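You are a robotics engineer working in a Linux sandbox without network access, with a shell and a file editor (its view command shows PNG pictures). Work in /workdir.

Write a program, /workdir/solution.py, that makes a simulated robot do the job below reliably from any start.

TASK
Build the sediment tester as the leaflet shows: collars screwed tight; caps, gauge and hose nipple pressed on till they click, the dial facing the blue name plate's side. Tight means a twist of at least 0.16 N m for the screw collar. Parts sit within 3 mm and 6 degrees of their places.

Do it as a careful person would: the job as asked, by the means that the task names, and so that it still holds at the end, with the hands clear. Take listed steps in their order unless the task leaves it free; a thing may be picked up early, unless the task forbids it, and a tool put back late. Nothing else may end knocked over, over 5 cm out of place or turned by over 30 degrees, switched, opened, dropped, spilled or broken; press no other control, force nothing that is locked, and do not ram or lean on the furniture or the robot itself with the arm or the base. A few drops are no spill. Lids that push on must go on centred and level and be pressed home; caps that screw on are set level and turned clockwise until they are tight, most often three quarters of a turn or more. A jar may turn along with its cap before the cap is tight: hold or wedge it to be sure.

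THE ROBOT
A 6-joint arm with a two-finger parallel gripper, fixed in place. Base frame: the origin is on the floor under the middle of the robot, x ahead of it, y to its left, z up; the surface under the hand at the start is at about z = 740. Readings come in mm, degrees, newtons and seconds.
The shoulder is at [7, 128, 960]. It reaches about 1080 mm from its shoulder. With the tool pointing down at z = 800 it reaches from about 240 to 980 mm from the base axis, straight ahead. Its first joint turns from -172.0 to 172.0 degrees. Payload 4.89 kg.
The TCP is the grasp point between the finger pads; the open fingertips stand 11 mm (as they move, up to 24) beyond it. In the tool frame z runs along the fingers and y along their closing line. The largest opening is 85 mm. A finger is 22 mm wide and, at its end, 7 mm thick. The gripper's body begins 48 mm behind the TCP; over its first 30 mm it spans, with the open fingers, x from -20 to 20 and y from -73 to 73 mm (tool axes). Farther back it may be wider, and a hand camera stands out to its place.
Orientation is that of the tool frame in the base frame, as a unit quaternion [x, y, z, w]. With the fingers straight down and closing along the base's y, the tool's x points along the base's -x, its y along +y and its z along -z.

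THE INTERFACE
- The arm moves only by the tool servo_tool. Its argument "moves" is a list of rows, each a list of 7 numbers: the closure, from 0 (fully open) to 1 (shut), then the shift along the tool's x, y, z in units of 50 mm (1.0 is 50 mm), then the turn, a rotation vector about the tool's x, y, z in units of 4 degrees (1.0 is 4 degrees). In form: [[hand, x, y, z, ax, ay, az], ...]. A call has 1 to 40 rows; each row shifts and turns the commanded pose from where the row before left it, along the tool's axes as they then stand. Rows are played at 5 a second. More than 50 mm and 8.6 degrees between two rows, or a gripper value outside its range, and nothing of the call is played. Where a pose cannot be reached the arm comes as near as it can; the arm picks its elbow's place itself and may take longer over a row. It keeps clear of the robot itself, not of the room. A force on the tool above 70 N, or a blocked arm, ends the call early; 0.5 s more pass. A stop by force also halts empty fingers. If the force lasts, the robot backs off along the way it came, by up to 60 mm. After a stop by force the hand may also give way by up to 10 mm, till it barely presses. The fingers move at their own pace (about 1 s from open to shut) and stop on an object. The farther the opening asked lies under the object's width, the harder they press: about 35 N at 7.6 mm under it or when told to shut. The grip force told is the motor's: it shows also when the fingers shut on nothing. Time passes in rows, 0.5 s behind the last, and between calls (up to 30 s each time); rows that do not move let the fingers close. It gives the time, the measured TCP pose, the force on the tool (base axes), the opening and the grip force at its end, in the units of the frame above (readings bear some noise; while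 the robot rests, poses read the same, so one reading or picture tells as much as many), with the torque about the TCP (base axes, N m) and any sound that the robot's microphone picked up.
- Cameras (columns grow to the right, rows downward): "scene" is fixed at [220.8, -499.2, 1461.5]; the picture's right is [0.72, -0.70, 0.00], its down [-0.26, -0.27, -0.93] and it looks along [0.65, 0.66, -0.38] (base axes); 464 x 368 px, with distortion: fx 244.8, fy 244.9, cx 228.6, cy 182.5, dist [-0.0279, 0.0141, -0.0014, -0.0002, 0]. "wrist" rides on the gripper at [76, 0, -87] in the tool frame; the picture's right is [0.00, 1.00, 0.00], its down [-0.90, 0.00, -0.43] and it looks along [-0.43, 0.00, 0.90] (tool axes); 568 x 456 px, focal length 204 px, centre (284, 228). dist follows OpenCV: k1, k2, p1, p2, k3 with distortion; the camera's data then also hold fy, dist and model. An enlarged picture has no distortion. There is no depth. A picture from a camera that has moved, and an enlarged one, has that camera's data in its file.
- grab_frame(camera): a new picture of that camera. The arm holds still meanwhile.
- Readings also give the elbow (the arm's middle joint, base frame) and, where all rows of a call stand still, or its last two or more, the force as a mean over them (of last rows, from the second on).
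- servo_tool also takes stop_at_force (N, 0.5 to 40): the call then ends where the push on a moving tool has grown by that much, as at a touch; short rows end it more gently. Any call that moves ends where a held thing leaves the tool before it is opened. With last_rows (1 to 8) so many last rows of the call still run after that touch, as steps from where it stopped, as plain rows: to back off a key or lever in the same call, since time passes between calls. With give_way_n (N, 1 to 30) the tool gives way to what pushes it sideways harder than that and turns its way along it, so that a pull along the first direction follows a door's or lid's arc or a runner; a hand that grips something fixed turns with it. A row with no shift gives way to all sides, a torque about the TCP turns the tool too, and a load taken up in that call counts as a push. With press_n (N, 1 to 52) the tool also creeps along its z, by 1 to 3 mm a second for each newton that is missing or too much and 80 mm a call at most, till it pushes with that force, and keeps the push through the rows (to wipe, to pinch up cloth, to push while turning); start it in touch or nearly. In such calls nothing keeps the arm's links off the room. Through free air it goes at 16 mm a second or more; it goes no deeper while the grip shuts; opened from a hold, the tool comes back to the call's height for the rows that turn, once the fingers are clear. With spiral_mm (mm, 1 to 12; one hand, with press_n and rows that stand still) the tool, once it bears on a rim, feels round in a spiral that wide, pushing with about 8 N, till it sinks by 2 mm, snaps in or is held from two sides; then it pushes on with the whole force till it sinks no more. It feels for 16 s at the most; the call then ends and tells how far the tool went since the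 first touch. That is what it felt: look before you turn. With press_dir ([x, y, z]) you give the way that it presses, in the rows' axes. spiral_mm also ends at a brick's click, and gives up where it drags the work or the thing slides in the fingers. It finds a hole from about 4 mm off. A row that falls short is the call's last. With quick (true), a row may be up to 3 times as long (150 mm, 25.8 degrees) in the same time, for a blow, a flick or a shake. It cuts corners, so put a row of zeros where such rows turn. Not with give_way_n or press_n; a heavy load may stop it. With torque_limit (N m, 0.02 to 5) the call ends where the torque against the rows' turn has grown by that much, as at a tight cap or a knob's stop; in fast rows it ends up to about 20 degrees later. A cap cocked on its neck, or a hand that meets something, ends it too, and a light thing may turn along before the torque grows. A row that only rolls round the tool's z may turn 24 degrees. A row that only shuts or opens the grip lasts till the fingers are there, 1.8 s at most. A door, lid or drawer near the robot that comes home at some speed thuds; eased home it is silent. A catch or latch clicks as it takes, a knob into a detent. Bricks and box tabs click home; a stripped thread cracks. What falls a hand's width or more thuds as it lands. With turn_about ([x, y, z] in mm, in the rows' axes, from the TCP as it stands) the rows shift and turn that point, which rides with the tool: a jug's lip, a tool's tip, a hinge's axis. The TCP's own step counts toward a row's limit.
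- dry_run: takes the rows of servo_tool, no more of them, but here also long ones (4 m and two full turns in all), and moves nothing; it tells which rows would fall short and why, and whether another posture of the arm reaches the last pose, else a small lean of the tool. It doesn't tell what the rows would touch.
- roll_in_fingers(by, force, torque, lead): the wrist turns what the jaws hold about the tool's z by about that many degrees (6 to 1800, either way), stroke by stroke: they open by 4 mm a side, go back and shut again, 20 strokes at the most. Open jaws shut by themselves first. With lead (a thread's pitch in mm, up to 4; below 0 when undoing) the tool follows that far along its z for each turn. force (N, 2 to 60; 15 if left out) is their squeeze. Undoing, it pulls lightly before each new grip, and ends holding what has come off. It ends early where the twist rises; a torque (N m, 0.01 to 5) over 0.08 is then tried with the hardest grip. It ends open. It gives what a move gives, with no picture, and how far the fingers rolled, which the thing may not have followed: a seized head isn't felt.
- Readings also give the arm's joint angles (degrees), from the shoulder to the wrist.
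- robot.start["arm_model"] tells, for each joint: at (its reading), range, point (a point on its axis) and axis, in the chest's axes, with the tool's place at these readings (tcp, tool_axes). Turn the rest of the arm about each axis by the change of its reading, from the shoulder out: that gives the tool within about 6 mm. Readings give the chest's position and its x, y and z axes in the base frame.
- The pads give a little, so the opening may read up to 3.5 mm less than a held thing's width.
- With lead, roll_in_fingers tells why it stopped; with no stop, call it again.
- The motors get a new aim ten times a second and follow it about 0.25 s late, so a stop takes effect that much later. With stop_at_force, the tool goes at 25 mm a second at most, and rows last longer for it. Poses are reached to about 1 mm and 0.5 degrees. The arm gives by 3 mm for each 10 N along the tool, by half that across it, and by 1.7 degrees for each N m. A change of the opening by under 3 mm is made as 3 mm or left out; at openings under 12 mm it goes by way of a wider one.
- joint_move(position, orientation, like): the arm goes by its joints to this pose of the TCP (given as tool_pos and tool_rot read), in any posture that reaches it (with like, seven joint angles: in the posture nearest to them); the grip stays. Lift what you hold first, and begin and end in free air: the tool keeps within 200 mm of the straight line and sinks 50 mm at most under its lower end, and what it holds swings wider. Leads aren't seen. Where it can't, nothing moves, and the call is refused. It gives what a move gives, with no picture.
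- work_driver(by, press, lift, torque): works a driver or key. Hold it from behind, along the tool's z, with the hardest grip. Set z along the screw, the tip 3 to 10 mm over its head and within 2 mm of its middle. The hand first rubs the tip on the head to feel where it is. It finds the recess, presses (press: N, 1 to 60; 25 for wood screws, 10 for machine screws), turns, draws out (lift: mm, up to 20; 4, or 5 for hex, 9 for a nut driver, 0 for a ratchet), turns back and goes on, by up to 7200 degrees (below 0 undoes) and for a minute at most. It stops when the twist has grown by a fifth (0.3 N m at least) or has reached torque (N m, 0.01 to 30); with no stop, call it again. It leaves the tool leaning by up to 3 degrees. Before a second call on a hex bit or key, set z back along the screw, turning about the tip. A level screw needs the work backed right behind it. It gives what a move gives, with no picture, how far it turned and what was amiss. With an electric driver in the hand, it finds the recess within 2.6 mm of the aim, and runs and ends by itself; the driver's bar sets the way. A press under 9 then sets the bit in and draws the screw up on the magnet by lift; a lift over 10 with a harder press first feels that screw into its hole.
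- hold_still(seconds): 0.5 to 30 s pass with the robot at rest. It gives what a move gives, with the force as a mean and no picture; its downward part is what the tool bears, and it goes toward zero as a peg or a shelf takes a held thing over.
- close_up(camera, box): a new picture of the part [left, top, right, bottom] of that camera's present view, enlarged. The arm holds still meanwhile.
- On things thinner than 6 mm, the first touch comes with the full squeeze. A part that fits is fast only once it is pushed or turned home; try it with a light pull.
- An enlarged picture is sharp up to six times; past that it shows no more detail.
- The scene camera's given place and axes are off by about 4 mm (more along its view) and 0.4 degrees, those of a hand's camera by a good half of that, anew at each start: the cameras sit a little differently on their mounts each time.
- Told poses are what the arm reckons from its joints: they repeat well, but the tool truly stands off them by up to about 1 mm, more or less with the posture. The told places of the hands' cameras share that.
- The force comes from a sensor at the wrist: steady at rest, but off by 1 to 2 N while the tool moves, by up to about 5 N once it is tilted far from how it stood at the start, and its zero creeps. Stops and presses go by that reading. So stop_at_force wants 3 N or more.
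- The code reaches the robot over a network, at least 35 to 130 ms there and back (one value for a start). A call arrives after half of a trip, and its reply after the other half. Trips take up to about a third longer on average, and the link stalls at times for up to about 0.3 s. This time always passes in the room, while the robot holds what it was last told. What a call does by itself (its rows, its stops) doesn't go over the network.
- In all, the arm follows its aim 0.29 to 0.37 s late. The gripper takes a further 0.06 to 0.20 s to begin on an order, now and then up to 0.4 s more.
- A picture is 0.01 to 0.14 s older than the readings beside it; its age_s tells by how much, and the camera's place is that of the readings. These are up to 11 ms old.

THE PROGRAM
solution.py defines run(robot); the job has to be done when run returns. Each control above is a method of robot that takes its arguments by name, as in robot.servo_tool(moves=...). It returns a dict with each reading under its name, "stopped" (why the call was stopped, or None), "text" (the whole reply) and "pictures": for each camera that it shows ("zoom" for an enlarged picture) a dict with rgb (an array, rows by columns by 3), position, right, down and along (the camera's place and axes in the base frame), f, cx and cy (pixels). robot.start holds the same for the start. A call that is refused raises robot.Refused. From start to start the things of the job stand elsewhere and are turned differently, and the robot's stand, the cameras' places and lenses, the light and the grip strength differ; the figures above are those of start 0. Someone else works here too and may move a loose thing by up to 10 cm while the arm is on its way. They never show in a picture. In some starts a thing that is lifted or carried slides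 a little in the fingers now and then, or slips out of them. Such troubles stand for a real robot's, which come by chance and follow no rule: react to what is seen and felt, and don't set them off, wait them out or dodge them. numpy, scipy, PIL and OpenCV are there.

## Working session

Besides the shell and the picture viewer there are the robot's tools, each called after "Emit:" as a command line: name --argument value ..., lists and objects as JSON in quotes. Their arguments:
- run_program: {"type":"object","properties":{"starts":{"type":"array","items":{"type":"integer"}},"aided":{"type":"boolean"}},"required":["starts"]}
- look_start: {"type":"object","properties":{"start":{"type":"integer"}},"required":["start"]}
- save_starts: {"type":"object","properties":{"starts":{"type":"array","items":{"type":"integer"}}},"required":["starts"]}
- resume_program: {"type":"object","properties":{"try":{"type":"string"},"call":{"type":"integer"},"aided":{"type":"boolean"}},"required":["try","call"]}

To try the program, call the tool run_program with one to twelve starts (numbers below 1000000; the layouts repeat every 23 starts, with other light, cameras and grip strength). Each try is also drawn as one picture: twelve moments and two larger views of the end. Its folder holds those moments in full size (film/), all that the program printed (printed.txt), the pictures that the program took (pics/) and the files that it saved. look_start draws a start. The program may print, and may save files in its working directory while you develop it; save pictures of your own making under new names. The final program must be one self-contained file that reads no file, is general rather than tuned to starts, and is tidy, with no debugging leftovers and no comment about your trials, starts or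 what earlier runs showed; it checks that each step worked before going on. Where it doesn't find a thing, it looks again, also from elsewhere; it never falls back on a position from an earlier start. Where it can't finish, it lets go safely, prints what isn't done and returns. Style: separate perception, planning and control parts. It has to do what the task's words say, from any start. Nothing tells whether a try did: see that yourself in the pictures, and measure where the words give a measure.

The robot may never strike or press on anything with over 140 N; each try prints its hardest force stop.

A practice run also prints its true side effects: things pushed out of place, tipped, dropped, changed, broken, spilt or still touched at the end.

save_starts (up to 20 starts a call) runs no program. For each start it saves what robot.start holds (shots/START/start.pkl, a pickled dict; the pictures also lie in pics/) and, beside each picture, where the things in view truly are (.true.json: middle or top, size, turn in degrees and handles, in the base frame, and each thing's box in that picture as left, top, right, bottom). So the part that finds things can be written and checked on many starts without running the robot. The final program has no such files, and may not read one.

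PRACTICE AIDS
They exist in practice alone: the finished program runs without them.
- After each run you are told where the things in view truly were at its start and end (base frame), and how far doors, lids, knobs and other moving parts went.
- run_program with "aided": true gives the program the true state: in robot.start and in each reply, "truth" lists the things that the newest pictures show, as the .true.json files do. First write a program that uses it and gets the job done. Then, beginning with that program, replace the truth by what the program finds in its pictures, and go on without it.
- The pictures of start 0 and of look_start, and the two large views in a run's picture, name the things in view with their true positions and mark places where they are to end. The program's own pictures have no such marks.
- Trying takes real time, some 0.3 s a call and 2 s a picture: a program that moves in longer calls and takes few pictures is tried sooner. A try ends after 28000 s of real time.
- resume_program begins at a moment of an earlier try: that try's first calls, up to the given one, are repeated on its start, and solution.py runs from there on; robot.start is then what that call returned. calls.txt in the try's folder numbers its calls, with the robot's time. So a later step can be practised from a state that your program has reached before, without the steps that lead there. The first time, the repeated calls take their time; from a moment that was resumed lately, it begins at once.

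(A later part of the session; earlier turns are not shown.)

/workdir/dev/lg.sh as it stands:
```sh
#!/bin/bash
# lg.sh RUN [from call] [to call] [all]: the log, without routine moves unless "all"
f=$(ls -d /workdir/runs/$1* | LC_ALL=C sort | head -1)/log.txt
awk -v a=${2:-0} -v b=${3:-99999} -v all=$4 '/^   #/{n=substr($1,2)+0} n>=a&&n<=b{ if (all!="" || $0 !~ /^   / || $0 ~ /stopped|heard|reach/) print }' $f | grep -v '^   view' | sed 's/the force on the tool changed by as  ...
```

```bash
cd /workdir && sed -n 145,185p dev/debug.py; for s in 19:200:212 21:492:502 1:214:224; do IFS=: read a b c <<< "$s"; echo == $a; W=170 dev/lg.sh 046_start$a $b $c all 2>/dev/null | head -14; done
```

```text
def _p(self):
    _prep(self)
    for seat in self.scene.seats[:SKIP]:
        t = Thing(seat.kind, shifted(seat.pose, -5.9 * Z * (seat.kind is COLLAR))); self.scene.things.append(t); seat.fill(t); seat.done = True
Assembler.prepare = _p
_take, _follow, _drop = Handler.take, Arm.follow, {}
def _tk(self, transfer):
    _drop.clear()
    if DROP:
        rng = np.random.default_rng([SEED, _calls[0], int(abs(transfer.take.tool[0, 3]) * 100)])
        n = _cur.setdefault('drops', {}).get(id(transfer.places.seat or self.scene.open_seats[0]), 0)
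        if rng.random() < DROP * 0.5 ** n: _drop.update(share=rng.random(), lift=rng.random() < 0.25, pilot=self.pilot, key=id(transfer.places.seat or self.scene.open_seats[0]))
    return _take(self, transfer)
Handler.take = _tk
def _fo(self, path, step=40.0, swing=7.5, rest=1, **o):
    if _drop and _drop['pilot'].carried is not None and (_drop['lift'] or step == 40):
        rows = self.rows_along(path, step, swing)[:36]; k = int(_drop['share'] * len(rows)); rows = rows[:k + 2]
        _cur['drops'][_drop['key']] = _cur['drops'].get(_drop['key'], 0) + 1; _drop.clear()
        wide = max(0, 1 - (self.opening + 5) / 85)
        self.robot.servo_tool(moves=[[self.closure if i < k else wide] + r[1:] for i, (r, _) in enumerate(rows)] + [[wide] + [0.] * 6] * 2)
        self.note(self.robot.servo_tool(moves=[[self.closure] + [0.] * 6] * 2)); self.aim = self.pose.copy(); log('FORCED DROP'); return False
    return _follow(self, path, step, swing, rest, **o)
Arm.follow = _fo
_run = run
def run(robot):
    t0 = time.time(); spy = Spy(robot)
    if STATE:
        d = pickle.loads(base64.b64decode(STATE)); _calls[0], _views[0] = d['calls'], d['views']; _cur['call'] = _calls[0]
        Linkage.__init__ = lambda s, start: s.__dict__.update(d['link'])
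        def cam(s, robot, arm):
            s.robot, s.arm, s.error, s.mount, s.sightings = robot, arm, d['error'], d['mount'], d['sightings']; s.f, s.centre, s.size = d['cam']
        Camera.__init__ = cam
        if 'tool_pos' not in spy.start: spy.start = spy.hold_still(seconds=.5)
        def prepare(a):
            sc = a.scene; sc.bench, sc.grey, sc.bare = d['bench'], d['grey'], d['bare'].astype(float)
            sc.things = [Thing(KINDS[n], p) for n, p, _ in d['things']]
            a.scene.seats = seats_on(sc.of(MANIFOLD)[0]); a.arm.aim, a.arm.closure = d['aim'], d['closure']
            for s, p in zip(a.scene.seats, d['sites']): next(iter(s.stack.values())).pose = p
            for t, (_, _, i) in zip(sc.things, d['things']):
                if i is not None: a.scene.seats[i].fill(t)
            for s in sc.seats: s.done = s.part is not None
== 19
 #200 t356 [837.2 168. 832.] F [0.6 -0.7 0.4] Tw -0.00 w 47.2 0.1
 #201 t358 [837.1 168.1 825.1] F [0.6 -0.5 0.5] Tw 0.02 w 47.2 0.0
 #202 t359 [837.1 168.1 825.3] F [0.4 -0.5 0.9] Tw 0.01 w 32.0 41.1
 #204 t363 [837. 168.1 850.1] F [0.5 -0.8 -0.2] Tw -0.01 w 32.0 41.6
FORCED DROP
PRINT filter funnel: the arm does not get there
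 #205 t364 [837. 168. 850.1] F [0.5 -0.8 -0.1] Tw -0.01 w 32.0 40.7
 #206 t366 [836.9 168.3 875.2] F [0.4 -0.8 -0.6] Tw -0.02 w 32.0 41.0
 #207 t367 [837.7 168.2 850.8] F [0.7 -0.6 -0.] Tw -0.01 w 32.0 40.9
 #208 t369 [837.4 168.2 850.2] F [0.4 -0.7 1.2] Tw 0.01 w 32.0 40.6 stopped in row 4: FORCE
LOSE filter funnel [837.1 167.6 823.] tilt 0 dir 179
 #209 t370 [837.4 168.2 850.2] F [0.4 -0.8 0.7] Tw 0.01 w 47.2 0.1
 #210 t372 [837.4 168.2 900.4] F [0.1 -0.7 0.] Tw -0.01 w 47.2 0.1
SEAT 6 filter funnel try 2 call 210 14:28:58 cpu 78
== 21
 #492 t854 [818.6 253. 832.3] F [0.3 0. -0.1] Tw -0.01 w 47.2 0.1
 #493 t856 [818.6 253.2 825.7] F [0.1 0. -0.2] Tw -0.01 w 47.2 0.0
 #494 t858 [818.6 253.2 825.8] F [0. 0.1 -0.] Tw -0.01 w 32.8 34.7
 #496 t862 [818.3 253. 850.4] F [-0. -0.3 -0.8] Tw -0.04 w 32.8 34.7
FORCED DROP
PRINT filter funnel: the arm does not get there
 #497 t863 [818.3 253. 850.4] F [0. -0.3 -0.8] Tw -0.04 w 32.8 34.2
 #498 t865 [818.4 253. 875.6] F [0.6 0.5 -1.3] Tw -0.04 w 32.8 34.9
 #499 t866 [819.8 252.2 850.2] F [0.2 0.1 0.6] Tw -0.00 w 32.8 34.5
 #500 t868 [819.8 252.2 850.2] F [0.5 -0.1 1.] Tw -0.00 w 32.8 34.9 stopped in row 4: FORCE
LOSE filter funnel [819.3 251.7 822.6] tilt 0 dir 15
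 #501 t870 [819.8 252.2 850.2] F [0.2 -0. 0.8] Tw 0.00 w 47.6 0.0
 #502 t871 [819.7 252.3 900.1] F [0.3 -0.3 -0.1] Tw -0.05 w 47.6 0.0
SEAT 6 filter funnel try 2 call 502 14:38:48 cpu 191
== 1
 #214 t360 [981.2 85.8 824.1] F [-0.8 0.1 0.5] Tw 0.02 w 47.2 0.0
 #215 t362 [981.2 85.7 824.2] F [-0.8 0.1 0.7] Tw 0.03 w 32.0 29.4
 #216 t363 [981.6 85.9 848.8] F [-0.9 0.5 -1.] Tw 0.02 w 32.0 29.4
 #218 t372 [793.5 295.8 909.4] F [0.4 -0.4 0.4] Tw 0.01 w 32.0 29.7
FORCED DROP
PRINT filter funnel: the arm does not get there
 #219 t373 [793.5 295.8 909.5] F [0.4 -0.4 0.3] Tw 0.01 w 32.0 29.5
 #220 t375 [793.5 295.8 934.] F [0.6 -0.6 -0.5] Tw -0.00 w 32.0 29.7
 #221 t380 [980.9 85.1 849.3] F [-0.4 0.7 -0.3] Tw 0.01 w 32.0 29.8
 #222 t381 [980.6 85.2 845.1] F [-0.5 0.2 0.3] Tw 0.03 w 32.0 30.4 stopped in row 6: FORCE
LOSE filter funnel [983.2 86.2 818.2] tilt 0 dir -150
 #223 t383 [980.6 85.2 845.1] F [-0.4 0.3 0.2] Tw 0.03 w 47.2 0.0
 #224 t385 [970.1 78.3 893.3] F [-0.3 0.3 -0.5] Tw 0.01 w 47.2 0.0
SEAT 7 filter funnel try 2 call 224 14:28:50 cpu 61
```

```bash
cd /workdir && ls runs/046_start17/film runs/046_start17/v | head -40; cat dev/sv.py; python3 dev/sv.py 046_start17 0.7 3 81 89 90 96 98 99
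```

```text
runs/046_start17/film:
00_0s.png
01_39s.png
02_62s.png
03_104s.png
04_140s.png
05_201s.png
06_253s.png
07_351s.png
08_439s.png
09_614s.png
10_724s.png
11_848s.png

runs/046_start17/v:
001.pkl
002.pkl
003.pkl
004.pkl
005.pkl
006.pkl
007.pkl
008.pkl
008.rec
009.pkl
009.rec
010.pkl
011.pkl
012.pkl
013.pkl
014.pkl
015.pkl
016.pkl
017.pkl
017.rec
018.pkl
018.rec
019.pkl
019.rec
020.pkl
import sys; sys.path.insert(0,'/workdir/dev')
from off import *
run=sys.argv[1]; sc=float(sys.argv[2]); cols=int(sys.argv[3])
ids=[]
for a in sys.argv[4:]:
    ids+= list(range(int(a.split('-')[0]),int(a.split('-')[1])+1)) if '-' in a else [int(a)]
sheet([draw(rv(run,i),[],sc=sc,text=str(i)) for i in ids],cols)
```

View /tmp/m.png

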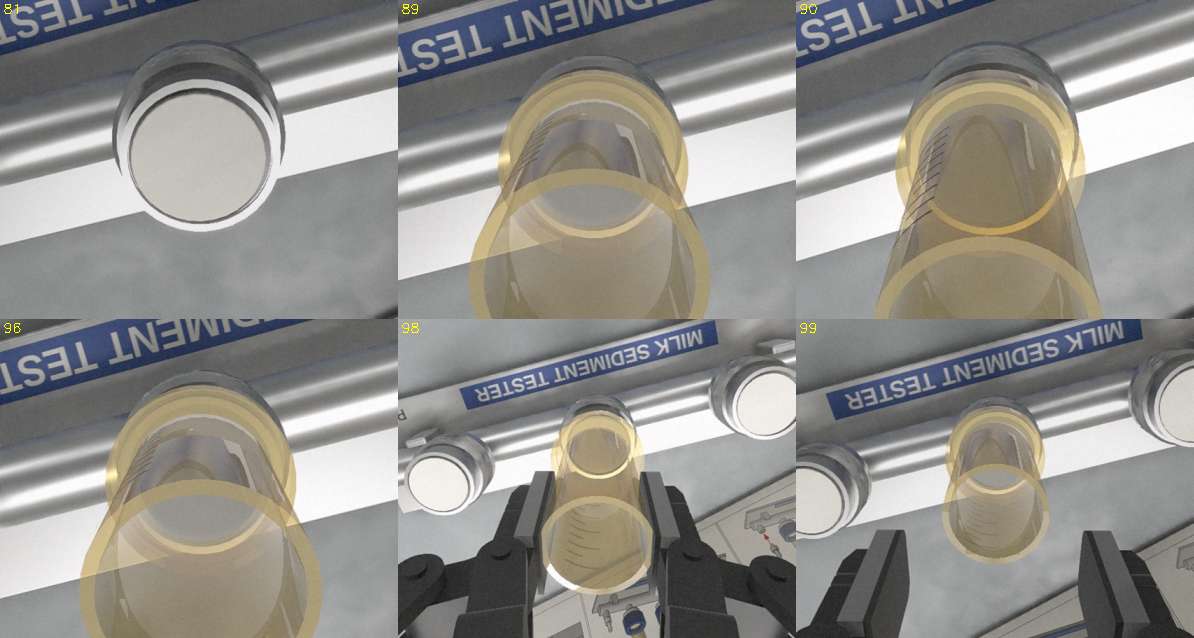

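```bash
cd /workdir && grep -n "FORCED\|PRINT" runs/046_start18/log.txt | head -40; grep -n "SEAT\|FORCED" runs/046_start18/log.txt | tail -22 | cut -c1-100
```

```text
288:FORCED DROP
289:PRINT cotton pad: it is not in the fingers
486:FORCED DROP
487:PRINT screw collar: it is not in the fingers
720:PRINT screw collar: cannot find one
826:PRINT screw collar: cannot find one
932:PRINT screw collar: cannot find one
938:PRINT Not fitted: screw collar, dust cap, dust cap, dust cap, vacuum gauge, hose nipple.
939:PRINT views 222 real 1635 cpu 196
135:SEAT 0 pad support try 1 call 79 14:22:38 cpu 39
166:SEAT 1 pad support try 1 call 101 14:23:22 cpu 41
196:SEAT 2 pad support try 1 call 122 14:23:59 cpu 44
221:SEAT 3 cotton pad try 1 call 138 14:24:33 cpu 46
248:SEAT 4 cotton pad try 1 call 156 14:25:09 cpu 49
276:SEAT 5 cotton pad try 1 call 175 14:25:40 cpu 51
288:FORCED DROP
293:SEAT 5 cotton pad try 2 call 186 14:26:01 cpu 52
330:SEAT 6 filter funnel try 1 call 211 14:26:52 cpu 56
355:SEAT 7 filter funnel try 1 call 227 14:27:23 cpu 58
381:SEAT 8 filter funnel try 1 call 244 14:27:57 cpu 60
417:SEAT 9 screw collar try 1 call 271 14:28:45 cpu 62
473:SEAT 10 screw collar try 1 call 316 14:32:38 cpu 66
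486:FORCED DROP
491:SEAT 10 screw collar try 2 call 328 14:33:04 cpu 68
613:SEAT 11 screw collar try 1 call 405 14:39:33 cpu 138
722:SEAT 11 screw collar try 7 call 470 14:41:37 cpu 160
828:SEAT 11 screw collar try 13 call 534 14:43:31 cpu 179
```

```bash
cd /workdir && cat src/30_search.py
```

```text
def camera_error(views, model, pose):
    """The error of the camera's told pose, from views of one upright thing; with the thing's place and the misfit."""
    sights = []
    for view in views:
        fit = fit_model([view], model, slide_to_edges(view, model, pose, 9)[0], np.array([9, 9, 9, 0.01, 0.01, 0.01]))
        if fit.support > 0.6:
            sights.append((view.pose, carry(inverse(view.pose), fit.pose[:3, 3])))

    def error_of(x):
        return frame(x[:3], Rotation.from_rotvec(x[3:6], degrees=True).as_matrix())

    def misfits(x):
        gaps = [x[:3] / 3, x[3:6] / 0.3, x[9:] / 0.003]
        for camera, seen in sights:
            gap = carry(inverse(camera @ error_of(x)), pose[:3, 3] + x[6:9]) - seen * (1 + x[9])
            gaps.append(gap @ with_axis((0, 0, 0), seen)[:3, :3] / (0.12, 0.12, 0.45))
        return np.concatenate(gaps)

    if len(sights) < max(6, len(views) - 1):
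        return np.eye(4), pose, np.inf
    found = least_squares(misfits, np.zeros(10), x_scale="jac")
    return error_of(found.x), shifted(pose, found.x[6:9]), float(np.sqrt(np.mean(found.fun ** 2)))


def edge_support(view, model, pose, blockers=()):
    """The pixels and normals of a model's edges in a picture, and how clearly each shows there, from 0 to 1."""
    points, normals = visible_edges(view, model, pose, blockers)
    pixels = view.project(carry(pose, points))
    if len(points) < 5:
        return pixels, normals, np.zeros(len(points))
    gap, strength = match_edges(view, pixels, normals, 2.0)
    return pixels, normals, strength / (strength + 2) * np.exp(-(gap / 1.5) ** 2)


def edge_merit(view, model, pose, blockers=()):
    """How clearly the picture shows the model's edges, from 0 to 1."""
    support = edge_support(view, model, pose, blockers)[2]
    return float(support.sum()) / max(len(support), 15)


def outline(view, points, margin=0.0):
    """The mask of the picture's part that a convex thing covers, with a margin in mm."""
    mask = np.zeros(view.rgb.shape[:2], np.uint8)
    if (carry(inverse(view.pose), points)[:, 2] > 20).all():
        hull = cv2.convexHull(np.round(view.project(points)).astype(np.int32))
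        cv2.fillConvexPoly(mask, hull, 1)
        cv2.polylines(mask, [hull], True, 1, max(1, int(2 * margin * view.scale(points.mean(0)))))
    return mask > 0


def find_rectangles(view, length, width, z, count=3):
    """The likeliest poses of a rectangle that lies level at a height."""
    cell, side = 2.5, 480
    tone = cv2.GaussianBlur(np.sqrt(view.rgb.astype(np.float32).mean(2) + 10) * 22, (0, 0), 0.8)
    tone[view.covered] = np.nan
    centre = view.at_height(view.size / 2, z)
    lens = np.array([[view.f, 0, view.centre[0]], [0, view.f, view.centre[1]], [0, 0, 1]]) @ inverse(view.pose)[:3]
    halves = [int(round(size / cell / 2)) for size in (length, width)]
    found = []
    for yaw in range(0, 180, 2):
        plane = frame(centre) @ turn(Z, yaw) @ frame((-cell * side / 2, -cell * side / 2, 0))
        to_picture = lens @ plane[:, [0, 1, 3]] * [cell, cell, 1]
        level = cv2.warpPerspective(tone, to_picture, (side, side), flags=cv2.INTER_LINEAR | cv2.WARP_INVERSE_MAP,
                                    borderValue=np.nan)
        slopes = [np.nan_to_num(np.abs(cv2.Sobel(level, cv2.CV_32F, dx, 1 - dx, scale=1 / 8))) for dx in (1, 0)]
        merit = 1.0
        for axis in (0, 1):
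            edge = np.maximum(slopes[axis] - 2 * slopes[1 - axis], 0)
            run = 2 * halves[1 - axis]
            edge = cv2.blur(edge / (edge + 2), (run, 1) if axis else (1, run)) + 0.02
            merit = merit * np.roll(edge, halves[axis], 1 - axis) * np.roll(edge, -halves[axis], 1 - axis)
        row, col = np.unravel_index(merit.argmax(), merit.shape)
        found.append((merit[row, col], plane @ frame((cell * col, cell * row, 0))))
    poses = []
    for _, pose in sorted(found, key=lambda f: -f[0]):
        if len(poses) < count and all(norm(pose[:3, 3] - other[:3, 3]) > 15 for other in poses):
            poses.append(pose)
    return poses


def silhouette(view, things, margin=0.0):
    """The mask of the picture's part that things cover, with a margin in mm."""
    mask = np.zeros(view.rgb.shape[:2], bool)
    for thing in things:
        for block in thing.blocks:
            mask |= outline(view, block.corners(), margin)
    return mask


def colour_masks(rgb, grey, boost=1.0):
    """Which of the colours are of each named sort, given the bench's grey; with a boost, pale hues count too."""
    r, g, b = np.moveaxis((rgb + 6) / (grey + 6), -1, 0) ** boost
    masks = {"green": (g > 1.35 * r) & (g > 1.25 * b), "blue": (b > 1.55 * r) & (b > 1.15 * g),
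             "amber": (r > 1.35 * b) & (g > 1.2 * b)}
    neutral = ~(masks["green"] | masks["blue"] | masks["amber"])
    return {**masks, "grey": neutral, "white": neutral & (g > 0.9)}


def bench_grey(view):
    return np.median(view.smooth[~view.covered][::7], 0)


LEVEL_FIT, ROUGH_FIT = np.array([8, 8, 0.5, 0.05, 0.05, 3]), np.array([8, 8, 4, 0.4, 0.4, 3])


def find_fixture(view, kind, scene):
    """A board or the manifold where the view shows it best, with the merit of the match."""
    plate = kind.blocks[0]
    top = 2 * plate.half[2]
    best, best_merit = None, 0.0
    for pose in find_rectangles(view, *(2 * plate.half[:2]), scene.bench + top):
        if any(norm(pose[:2, 3] - other.pose[:2, 3]) < 120 for other in scene.of(*FIXTURES) if other.kind is not kind):
            continue
        pose = fit_model([view], kind.model, shifted(pose, -top * Z), ROUGH_FIT, reach=6).pose
        if kind is MANIFOLD:
            ways = [pose, pose @ turn(Z, 180)]
            colours = [view.sample(view.project(carry(way, NAME_PLATE))) + 6 for way in ways]
            blue = [np.percentile(c[:, 2] / c[:, 0], 70) for c in colours]
            pose, plausible = ways[int(np.argmax(blue))], max(blue) > 1.12 * min(blue)
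        else:
            rim = np.array([a + share * (b - a) for a, b in kind.model.lines[:4] for share in np.linspace(0.1, 0.9, 9)])
            inner, outer = (view.sample(view.project(carry(pose, rim * [k, k, 1]))).mean(1) for k in (0.95, 1.35))
            plausible = np.median(inner / outer) < 0.92
        sides = [edge_merit(view, Model([], [line]), pose) for line in kind.model.lines[:4]]
        merit = np.prod(sides) ** 0.25
        if plausible and merit > best_merit:
            best, best_merit = Thing(kind, with_axis((*pose[:2, 3], scene.bench), Z, pose[:3, 0])), merit
    return best, best_merit


def find_fixtures(view, scene, least):
    """The missing fixtures that the view shows with at least this merit."""
    found = []
    for thing, merit in sorted((find_fixture(view, kind, scene) for kind in scene.missing(FIXTURES)), key=lambda f: -f[1]):
        if merit > least and all(norm(thing.pose[:2, 3] - other.pose[:2, 3]) > 120 for other in found):
            found.append(thing)
    return found


def changes(view, before, motion, height):
    """The mask of what differs from an earlier picture of things that have since made this motion, as the camera has."""
    grid = np.stack(np.meshgrid(*(np.arange(n) for n in view.size)), -1)
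    then = np.sqrt(before.sample(before.project(carry(inverse(motion), view.at_height(grid, height)))) + 10)
    now, play = np.sqrt(view.smooth + 10), np.ones((3, 3), np.uint8)
    then *= np.median(now / then)
    beyond = np.maximum(now - cv2.dilate(then, play), cv2.erode(then, play) - now).max(2)
    mask = cv2.morphologyEx((beyond > 0.5).astype(np.uint8), cv2.MORPH_OPEN, play)
    return cv2.dilate(mask, play, iterations=3) > 0


def explained(view, things, changed=False):
    """The mask of the pixels that show the hand or known things other than boards; the manifold where it is unchanged."""
    manifolds = [thing for thing in things if thing.kind is MANIFOLD]
    parts = [thing for thing in things if thing.kind not in FIXTURES]
    return view.covered | silhouette(view, parts, 4) | (silhouette(view, manifolds, 3) & np.logical_not(changed))


def oddness(view, boards, scale):
    """How much each pixel stands out, by its tone or by an edge, from the bench or the board around it."""
    tone = np.sqrt(view.smooth + 10)
    around = cv2.medianBlur(np.clip(15 * tone, 0, 255).astype(np.uint8), 2 * int(45 * scale) + 1) / 15
    contrast, edges = np.abs(tone - around).max(2), view.crisp[0].copy()
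    for board in boards:
        whole = silhouette(view, [board], 3)
        if whole.any():
            contrast[whole] = np.minimum(contrast[whole], np.abs(tone[whole] - np.median(tone[whole], 0)).max(1))
        for line in board.kind.model.lines:
            edges[outline(view, carry(board.pose, line), 4)] = 0
    return np.clip((contrast - 0.35) / 0.65, 0, 1) + np.clip((edges - 1.5) / 2.5, 0, 1)


def peaks_of(heap, scale, least):
    """Pixels where an image has its tops, a part's width apart at least; with the heights of these."""
    tops = np.argwhere((heap == cv2.dilate(heap, np.ones((int(30 * scale),) * 2, np.uint8))) & (heap > least))
    return [(top[::-1].astype(float), float(heap[tuple(top)])) for top in tops]


def find_spots(view, scene, changed=False):
    """Where in an overview an unknown part may lie: a patch of a part's hue, or one that stands out.

    Returns (merit, pixel, hue or None) for each spot.
    """
    unknown, spots = ~explained(view, scene.things, changed), []
    scale = view.scale(view.at_height(view.size / 2, scene.bench))
    masks = colour_masks(view.smooth, scene.grey)
    for hue in HUES:
        mask = cv2.morphologyEx((masks[hue] & unknown).astype(np.uint8), cv2.MORPH_CLOSE, np.ones((int(8 * scale),) * 2, np.uint8))
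        _, labels, stats, _ = cv2.connectedComponentsWithStats(mask)
        small = (labels > 0) & (stats[labels, cv2.CC_STAT_AREA] < 7000 * scale ** 2)
        solid = cv2.morphologyEx(small.astype(np.float32), cv2.MORPH_CLOSE, np.ones((int(20 * scale),) * 2, np.uint8))
        spots += [(height, pixel, hue) for pixel, height in peaks_of(cv2.GaussianBlur(solid, (0, 0), 13 * scale), scale, 0.15)]
    heap = cv2.GaussianBlur((oddness(view, scene.of(*BOARDS), scale) * unknown).astype(np.float32), (0, 0), 12 * scale)
    ring = np.array([r * heading(a) for r in (50, 58) for a in range(0, 360, 10)])
    for pixel, height in peaks_of(heap, scale, 0.1):
        around = view.sample(view.project(view.at_height(pixel, scene.bench + 12) + ring), heap)
        spots.append((max(height - 1.5 * np.median(around), 0.15 * height), pixel, None))
    return [spot for spot in spots if spot[0] > 0.08]


def find_bare_bench(view, scene):
    """New points of the bench, within easy reach, that have nothing around them."""
    scale = view.scale(view.at_height(view.size / 2, scene.bench))
    plain = (view.crisp[0] < 2.5) & (np.abs(view.smooth / bench_grey(view) - 1).max(2) < 0.22)
    plain &= ~view.covered & ~silhouette(view, scene.things, 4)
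    room = cv2.distanceTransform(np.pad(plain, 1).astype(np.uint8), cv2.DIST_L2, 3)[1:-1, 1:-1]
    stride = int(25 * scale)
    points = view.at_height(np.argwhere(room[::stride, ::stride] > 55 * scale)[:, ::-1] * stride, scene.bench)
    nearest = np.linalg.norm(points[:, None] - scene.bare, axis=2).min(1, initial=np.inf)
    return points[(np.linalg.norm(points[:, :2], axis=1) < 820) & (nearest > 18)]


def on_ray(kind, pose, ray):
    """The pose, shifted sideways till the part's middle lies on a ray (eye, direction)."""
    middle = carry(pose, kind.model.middle)
    return shifted(pose, ray_at(ray, middle[2]) - middle)


def resting_poses(kind, scene, ray):
    """Groups of poses in which a part may rest near a ray: one for each rest on each top, and one for each seat."""
    def yaws(pose):
        return [turn(Z, yaw) for yaw in range(0, 360, 360 if kind.is_round and abs(pose[2, 2]) > 0.999 else 15)]

    groups = []
    for height, top in scene.tops(ray, scene.of(*FIXTURES), plates_only=True):
        rests = kind.rests + ([frame(kind.perch * Z)] if top is PAD_BOARD and kind.perch is not None else [])
        groups += [[on_ray(kind, frame(height * Z) @ yaw @ rest, ray) for yaw in yaws(rest)] for rest in rests]
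    for seat in [seat for seat in scene.ready_seats(kind) if seat.tries] + scene.holders(kind):
        if norm(ray_at(ray, seat.pose[2, 3]) - seat.pose[:3, 3]) < 45:
            groups.append([seat.pose @ yaw for yaw in yaws(seat.pose)])
    return groups


def propped_poses(kind, scene, ray):
    """For each level near a ray, the poses of a part that leans there in any direction."""
    ups = np.linspace(1, 0, 70) if kind is PAD else np.linspace(1, -1, 140)
    axes = [with_axis((0, 0, 0), np.sqrt(1 - up ** 2) * heading(137.5 * i) + up * Z) for i, up in enumerate(ups)]
    poses, levels = [kind.set_down(axis @ inverse(DIAL) if kind is GAUGE else axis) for axis in axes], []
    for height in sorted(height for height, _ in scene.tops(ray, scene.things)):
        if not levels or height > levels[-1] + 25:
            levels.append(height)
    return [[on_ray(kind, shifted(pose, (level + 4) * Z), ray) for pose in poses] for level in levels]


def freedom(thing):
    """How far a fit may move a part that lies so."""
    if thing.propped:
        return np.array([6, 6, 3, 12, 12, 12])
    tilt = 0.3 if abs(thing.pose[2, 2]) > 0.999 else 2.0
    return np.array([8, 8, 0.5, tilt, tilt, 0.01 if thing.kind.is_round and tilt < 1 else 15])


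def blockers_of(things):
    return [(thing.kind.model, thing.pose) for thing in things]


def stem_shows(view, pose, blockers):
    heights = visible_edges(view, STEM, pose, blockers)[0][:, 2]
    return (heights < -7).any() and ((heights > -3) & (heights < -0.1)).any()


def fit_part(views, kind, pose, spread, blockers=(), axes=None, swing=10):
    """A part's pose from a good guess. A gauge's round body leaves open where its stem points, so that is tried out."""
    if kind is not GAUGE:
        return fit_model(views, kind.model, pose, spread, axes, blockers, reach=3, pivot=kind.model.middle).pose
    pose = fit_model(views, GAUGE_BODY, pose, spread, axes, blockers, reach=3, pivot=DIAL[:3, 3]).pose
    if swing < 180 and not any(stem_shows(view, pose, blockers) for view in views):
        return pose
    swung = {angle: pose @ DIAL @ turn(Z, angle) @ inverse(DIAL) for angle in range(-swing, swing + 1, 2)}
    merits = {angle: sum((edge_support(view, STEM, guess)[2] - 0.2).sum() for view in views) - np.sqrt(abs(angle)) / 10
              for angle, guess in swung.items()}
    pose = swung[max(merits, key=merits.get)]
    return fit_model(views, kind.model, pose, spread, axes, blockers, pivot=DIAL[:3, 3]).pose


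def refit(view, thing, neighbours, reach, spread, swing=10):
    """The pose of a loose part that has been found to within reach."""
    blockers = blockers_of(neighbours)
    pose = slide_to_edges(view, thing.kind.model, thing.pose, reach, blockers, Z, steps=9)[0]
    return fit_part([view], thing.kind, pose, spread, blockers, swing=swing)


def find_standing(views, thing, blockers, reach, sway=0.5, company=()):
    """The pose of a thing that stands in the tester, and how well the first view bears it out.

    company are the things that it stands on or that lie on it; they help to find it.
    """
    model, to_thing = thing.kind.model, inverse(thing.pose)
    whole = model if not company else Model(
        model.solids + [solid.moved(to_thing @ other.pose) for other in company for solid in other.kind.model.solids],
        dots=model.dots)
    spread, pivot = np.array([3, 3, max(0.5, sway / 3), sway, sway, 0.01 if thing.kind.is_round else 10]), thing.kind.top * Z
    fits = [fit_model(views, whole, pose, spread, blockers=blockers, reach=1 + sway, pivot=pivot)
            for pose in (thing.pose, slide_to_edges(views[0], whole, thing.pose, reach, blockers, Z)[0])]
    merits = [edge_merit(views[0], whole, fit.pose, blockers) + 0.005 * fit.dots / len(views) for fit in fits]
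    pose = fits[int(merits[1] > merits[0] + 0.02)].pose
    if company:
        blockers = list(blockers) + blockers_of(company)
        pose = fit_model(views, model, pose, spread * (0.1, 0.1, 1, 1, 1, 1), blockers=blockers, reach=0.5, pivot=pivot).pose
    return pose, max(merits)


# A pad's faint edges say little about how far off it is.
HELD_FIT, FAINT_FIT = np.array([1.5, 1, 0.8, 1, 3, 1.5]), np.array([1.5, 1, 0.08, 1, 3, 1.5])
SLID_FIT = np.array([3, 1, 3, 1.5, 6, 2])


def find_in_hand(view, kind, held):
    """A held part's pose in the tool frame, about where it was or slid and swung between the pads; with its merit."""
    tool, model = view.tool, kind.model
    best = fit_part([view], kind, tool @ held, FAINT_FIT if kind is PAD else HELD_FIT, axes=tool)
    best_merit = edge_merit(view, model, best) + (0.16 if kind is PAD else 0.06)
    pads = frame(15 * Z)
    swung = [tool @ pads @ turn(Y, pitch) @ inverse(pads) @ held for pitch in ([0] if kind is GAUGE else range(-24, 25, 8))]
    guesses = [slide_to_edges(view, model, pose, 10, normal=tool[:3, 1]) for pose in swung]
    for pose, _ in sorted(guesses, key=lambda guess: -guess[1])[:3]:
        pose = fit_part([view], kind, pose, SLID_FIT, axes=tool)
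        merit = edge_merit(view, model, pose)
        if merit > best_merit:
            best, best_merit = pose, merit
    return inverse(tool) @ best, best_merit


def shows_wrong_face(view, thing, blockers=()):
    """Whether a picture has marks where a part should be plain, or none where it should have some."""
    model, eye = thing.kind.model, carry(inverse(thing.pose), view.eye)
    for face in thing.kind.faces:
        if unit(eye - face.points[0]) @ face.normal > 0.35:
            points = face.points[in_sight(view, model, thing.pose, face.points, blockers)]
            if len(points) > 120:
                marks = view.sample(view.project(carry(thing.pose, points)), dark_marks(view, view.scale(thing.middle), 100))
                return ((marks > 0.06).mean() > 0.02) != face.marked
    return False


def has_room(thing, neighbours, bench):
    """Whether a part can lie there among its neighbours: not in one of them, nor in mid-air if it is propped."""
    skin, may_sink = carry(thing.pose, thing.kind.model.skin), (thing.kind.model.skin[:, 2] < -0.1) & (thing.tilt < 25)
    gaps = np.min([skin[:, 2] - bench] + [block.distance(skin) for other in neighbours for block in other.blocks], 0)
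    rivals = [other for other in neighbours if other.kind is thing.kind or (other.kind in PARTS and not other.seat)]
    return (gaps[~may_sink].min() > -4 and (gaps.min() < 3.5 or not thing.propped)
            and all(norm(other.middle - thing.middle) > 13 for other in rivals))


def closedness(view, thing, blockers):
    """How clearly a part's edges show in the directions, and on the sides, where they show least."""
    pixels, normals, support = edge_support(view, thing.kind.model, thing.pose, blockers)
    directions, sides = (np.array([heading(a)[:2] for a in angles]).T for angles in (range(0, 180, 30), range(0, 360, 45)))
    facing, lying = (normals @ directions) ** 8, np.maximum(unit(pixels - view.project(thing.middle)) @ sides, 0) ** 6
    by_direction = support @ facing / (facing.sum(0) + 0.5)
    by_side = (support @ lying + 0.15) / (lying.sum(0) + 0.5)
    return float(np.sqrt(by_direction.min() * np.sort(by_side)[:3].mean()))


def likeness(view, thing, neighbours, grey):
    """How well a picture bears out a part: by its colour, its faces, its edges, its dots and the lack of edges round it."""
    model, blockers, scale = thing.kind.model, blockers_of(neighbours), view.scale(thing.middle)
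    skin = model.skin[::1 + len(model.skin) // 400]
    skin = carry(thing.pose, skin[in_sight(view, model, thing.pose, skin, blockers)])
    if len(skin) < 25 or shows_wrong_face(view, thing, blockers):
        return 0.0
    if colour_masks(view.sample(view.project(skin)), grey, 3 if thing.kind.hue else 1)[thing.kind.colour].mean() < 0.4:
        return 0.0
    around = silhouette(view, [thing], 10) & ~silhouette(view, [thing], 3) & ~explained(view, neighbours)
    merit = closedness(view, thing, blockers) - 0.5 * (view.crisp[0][around] > 3).sum() / max(around.sum(), 100)
    if len(model.dots):
        merit += 0.004 * (np.abs(match_dots(view, model, thing.pose, find_dots(view, scale))[2]) < 0.4 * scale).sum()
    return max(merit, 0.0)


def identify(view, ray, kinds, scene, propped=False):
    """The few parts, at rest or else propped, that best explain a picture near a ray; as (merit, thing), best first."""
    finds = []
    for kind in kinds:
        guesses = []
        for poses in (propped_poses if propped else resting_poses)(kind, scene, ray):
            slid = [slide_to_edges(view, kind.model, pose, 20 if kind.hue else 27, normal=Z) for pose in poses]
            guesses += sorted(slid, key=lambda guess: -guess[1])[:(6 if propped else 1 if kind is GAUGE else 3)]
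        for pose, merit in guesses:
            if merit > max(0.75 * max(guess[1] for guess in guesses), 0.2):
                thing = Thing(kind, pose, propped)
                neighbours = scene.near(thing.middle)
                thing.pose = refit(view, thing, neighbours, 3.5, freedom(thing), swing=180)
                if propped or has_room(thing, neighbours, scene.bench):
                    finds.append((likeness(view, thing, neighbours, scene.grey) * (1.15 if scene.is_perched(thing) else 1), thing))
    best = []
    for merit, thing in sorted(finds, key=lambda find: -find[0]):
        if merit > 0.1 and not any(thing.kind is other.kind and norm(thing.middle - other.middle) < 3
                                   and angle_between(thing.pose[:3, 2], other.pose[:3, 2]) < 8 for _, other in best):
            best.append((merit, thing))
    return best[:4]


ARM_PLAY = np.array([0.3, 0.3, 0.3, 0.01, 0.01, 0.01])


def cross_check(things, first, second, scene):
    """Fits guesses from a first picture to a second one too. Returns those that can be, as (merit, thing)."""
    finds = []
    for guess in things:
        kind, thing = guess.kind, Thing(guess.kind, guess.pose, guess.propped)
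        if thing.propped:
            depths = np.arange(-36.0, 37.0)[:, None] * unit(thing.middle - first.eye)
            thing.pose = best_shift(second, kind.model, thing.pose, depths, 2.0)[0]
        neighbours = scene.near(thing.middle)
        blockers = blockers_of(neighbours)
        thing.pose = fit_part([first, second], kind, thing.pose, freedom(thing), blockers, swing=180)
        if kind is PAD and thing.tilt > 90:
            thing.pose = thing.pose @ frame(kind.top * Z) @ turn(X, 180)
        if has_room(thing, neighbours, scene.bench):
            merits = [likeness(view, Thing(kind, fit_model([view], kind.model, thing.pose, ARM_PLAY, blockers=blockers).pose),
                               neighbours, scene.grey) for view in (first, second)]
            finds.append((np.sqrt(np.prod(merits)) * (0.88 if thing.propped else 1), thing))
    return finds


class Scene:
    """What is known of the bench: its height and colour, points where it is bare, the things on it and the seats."""

    def __init__(self):
        self.bench, self.grey, self.bare = BENCH_HEIGHT, None, np.zeros((0, 3))
        self.things, self.seats = [], []

    def add(self, thing):
        """Notes a part, with the pedestal under it if it is a pad in its place on the board."""
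        self.things.append(thing)
        if thing.kind is PAD and self.is_perched(thing) and all(norm(p.top - thing.middle) > 25 for p in self.of(PEDESTAL)):
            self.things.append(Thing(PEDESTAL, thing.pose))

    def is_perched(self, thing):
        perch = thing.kind.perch
        return perch is not None and thing.tilt < 3 and abs(thing.pose[2, 3] - self.bench - BOARD_TOP - perch) < 2.5

    def move_fixture(self, fixture, pose):
        """Notes that a board or the manifold has been moved, with all that is on it."""
        change, plate = pose @ inverse(fixture.pose), fixture.blocks[0]
        riders = {thing for thing in self.things + [seat.site for seat in self.seats]
                  if plate.distance(np.array([*thing.middle[:2], plate.pose[2, 3]])) < 0}
        for thing in riders:
            thing.pose = change @ thing.pose

    def note_seated(self):
        """Gives each seat that is ready the loose part that sits in it."""
        for thing in self.loose(*PARTS):
            for seat in self.ready_seats(thing.kind):
                if seat.holds(thing):
                    seat.fill(thing)

    @property
    def open_seats(self):
        return [seat for seat in self.seats if not seat.done]

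    def ready_seats(self, *kinds):
        return [seat for seat in self.seats if seat.kind in kinds and seat.is_ready]

    def holders(self, kind):
        """The funnel board's holes, as seats in which a part of this kind can be stood up on its way."""
        pose = self.of(FUNNEL_BOARD)[0].pose
        pose = pose @ turn(Z, 180 * (pose[:2, 1] @ pose[:2, 3] < 0))
        return [Seat(kind, {HOLE: Thing(HOLE, pose @ hole)}) for hole in HOLES if kind in PORTS]

    def fixture_at(self, point):
        return min(self.of(*FIXTURES), key=lambda fixture: fixture.blocks[0].distance(point))

    def of(self, *kinds):
        return [thing for thing in self.things if thing.kind in kinds]

    def loose(self, *kinds):
        return [thing for thing in self.of(*kinds) if thing.seat is None]

    def missing(self, kinds=PARTS):
        return [kind for kind in kinds if len(self.of(kind)) < kind.count]

    def near(self, point, without=()):
        """The things that may hide, or show beside, something at a point."""
        return [thing for thing in self.things
                if thing not in without and min(block.distance(point) for block in thing.blocks) < 70]

    def tops(self, ray, things, plates_only=False):
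        """The bench and the level tops of things that a part on a ray may lie on, as (height, kind)."""
        tops, covered = [], False
        for thing in things:
            for block in thing.blocks[:1 if plates_only else None]:
                if abs(block.pose[2, 2]) > 0.99:
                    middle, height = block.pose[2, 3], block.pose[2, 3] + block.half[-1]
                    tall = Block(block.pose, [*block.half[:-1], 1000], block.is_round)
                    tops += [(height, thing.kind)] * bool(tall.distance(ray_at(ray, height + 10)) < 12)
                    covered |= thing.kind in FIXTURES and middle < self.bench + 12 and tall.distance(ray_at(ray, middle)) < -20
        return tops + [(self.bench, None)] * (not covered or not tops)
```

```bash
cd /workdir && W=170 dev/lg.sh 046_start18 316 350 all | head -70
```

```text
 #317 t585 [665.2 404.1 963.1] F [0.4 -0.4 0.3] Tw 0.00 w 85.2 0.1
STAND v98 filter funnel [643.89 402.15 825.82] d [0.07 0.16 0.23] axis [-0.2 -0.1] yaw -157.3 m 0.68
 #319 t590 [858.7 -23.8 846.8] F [0.9 -0.5 0.3] Tw -0.00 w 69.2 0.1
SIGHT v99 screw collar [859. -23.8 773.7] tilt 0 dir -15 d [-0.49 -0.21 0.18] rot 0.1 m 0.71
 #321 t592 [858.3 -24. 804.2] F [0.9 0.1 0.9] Tw 0.01 w 69.2 0.1
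 #322 t594 [858.3 -23.8 796.8] F [0.1 -0.2 0.] Tw 0.01 w 69.2 0.1
 #323 t596 [858.3 -23.8 797.] F [0.3 -0.1 0.2] Tw 0.02 w 54.3 31.7
 #324 t597 [858. -23.9 822.3] F [0.7 -0.6 -0.4] Tw -0.00 w 54.3 32.1
 #326 t603 [667.9 376.3 962.7] F [0.6 -0.8 0.8] Tw -0.01 w 41.6 0.1
FORCED DROP
PRINT screw collar: it is not in the fingers
 #327 t605 [667.9 376.3 962.7] F [0.6 -0.8 0.8] Tw -0.01 w 41.6 0.1
LOSE screw collar [668.3 376.6 939.4] tilt 0 dir 6
 #328 t608 [667.6 376.1 1012.2] F [0.7 -0.2 0.] Tw -0.00 w 41.6 0.2
SEAT 10 screw collar try 2 call 328 14:33:04 cpu 68
 #329 t610 [744.1 378.8 900.] F [1. -0.2 0.1] Tw 0.01 w 85.2 0.0
IDENT v100 [668. 377.] 1s
IDENT v100 P [668. 377.] 2s
 #331 t615 [699.9 332.8 1067.3] F [0.2 -0.7 0.2] Tw -0.00 w 85.2 0.0
FIX v101 manifold manifold [698.4 331.9 783.7] tilt 0 dir 128 0.67
SEARCH v101 [695. 332.] ['collar']
IDENT v102 [744. 375.] 0.18 screw collar [731.8 354.8 767.5] tilt 90 dir -119 | 0.16 screw collar [745.9 355.6 767.5] tilt 89 dir -132 1s
IDENT v102 P [744. 375.] 0.22 P screw collar [735.8 351. 773.9] tilt 121 dir 77 | 0.21 P screw collar [740.9 355.1 773.9] tilt 84 dir -128 6s
IDENT v103 [773. 349.] 0.16 screw collar [751.1 349.4 767.5] tilt 89 dir -147 | 0.14 screw collar [754. 338.6 753.4] tilt 180 dir 173 1s
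IDENT v103 P [773. 349.] 0.16 P screw collar [749.8 343.6 765.7] tilt 19 dir -175 | 0.14 P screw collar [749.7 340.4 769.2] tilt 26 dir 155 4s
 #335 t630 [681.4 385.3 992.] F [0.7 -0.5 -0.] Tw -0.01 w 85.2 0.0
SEARCH v104 [665. 375.] ['collar']
IDENT v105 [805. 318.] 0.12 screw collar [782.8 336.6 767.5] tilt 90 dir 14 | 0.10 screw collar [782.9 341.2 767.4] tilt 90 dir 31 1s
IDENT v105 P [805. 318.] 0.20 P screw collar [771.8 338.6 775.8] tilt 111 dir 21 | 0.14 P screw collar [778.1 335.4 770.6] tilt 98 dir 12 4s
IDENT v106 [769. 366.] 1s
IDENT v106 P [769. 366.] 0.16 P screw collar [750.6 345.6 774.2] tilt 65 dir -122 | 0.12 P screw collar [756.8 349.9 774.4] tilt 116 dir -153 4s
 #339 t645 [721.5 362. 1095.2] F [0.4 -0.5 0.1] Tw -0.01 w 85.2 0.1
SEARCH v107 [693. 326.] ['collar']
IDENT v108 [634. 303.] 0.13 screw collar [655.6 290.4 767.5] tilt 89 dir 17 | 0.12 screw collar [656.2 292.3 767.5] tilt 89 dir 29 1s
IDENT v108 P [634. 303.] 0.20 P screw collar [686.5 319.9 874.8] tilt 119 dir -132 | 0.18 P screw collar [684.5 330.8 873.3] tilt 131 dir -166 6s
IDENT v109 [692. 262.] 0.10 screw collar [704.6 255.5 767.5] tilt 91 dir -148 1s
IDENT v109 P [692. 262.] 0.22 P screw collar [697.4 328.6 875.1] tilt 27 dir 59 | 0.21 P screw collar [677.4 292.1 773.3] tilt 125 dir -91 6s
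 #343 t665 [661.9 317.7 1095.] F [0.7 -0.7 0.4] Tw -0.01 w 85.2 0.1
SEARCH v110 [706. 335.] ['collar']
IDENT v111 [747. 389.] 0.18 screw collar [749.3 367.4 767.4] tilt 90 dir -121 | 0.18 screw collar [749.6 367.4 767.5] tilt 90 dir 59 1s
IDENT v111 P [747. 389.] 0.16 P screw collar [695.5 340.7 871.2] tilt 148 dir 97 | 0.16 P screw collar [697.6 339.4 872.7] tilt 126 dir 93 6s
IDENT v112 [786. 356.] 0.11 screw collar [769.4 356.9 753.4] tilt 180 dir 163 1s
IDENT v112 P [786. 356.] 0.12 P screw collar [682.8 320.5 932.5] tilt 118 dir -18 | 0.11 P screw collar [688.9 324.5 927.6] tilt 36 dir 78 3s
 #347 t678 [811.8 383.6 992.5] F [1. -0.4 0.6] Tw 0.00 w 85.2 0.0
SEARCH v113 [795. 376.] ['collar']
IDENT v114 [628. 334.] 1s
IDENT v114 P [628. 334.] 0.14 P screw collar [685.7 335.2 871.1] tilt 46 dir 9 | 0.13 P screw collar [686.3 336.7 874.4] tilt 122 dir 126 5s
IDENT v115 [976. 522.] 0s
IDENT v115 P [976. 522.] 2s
```

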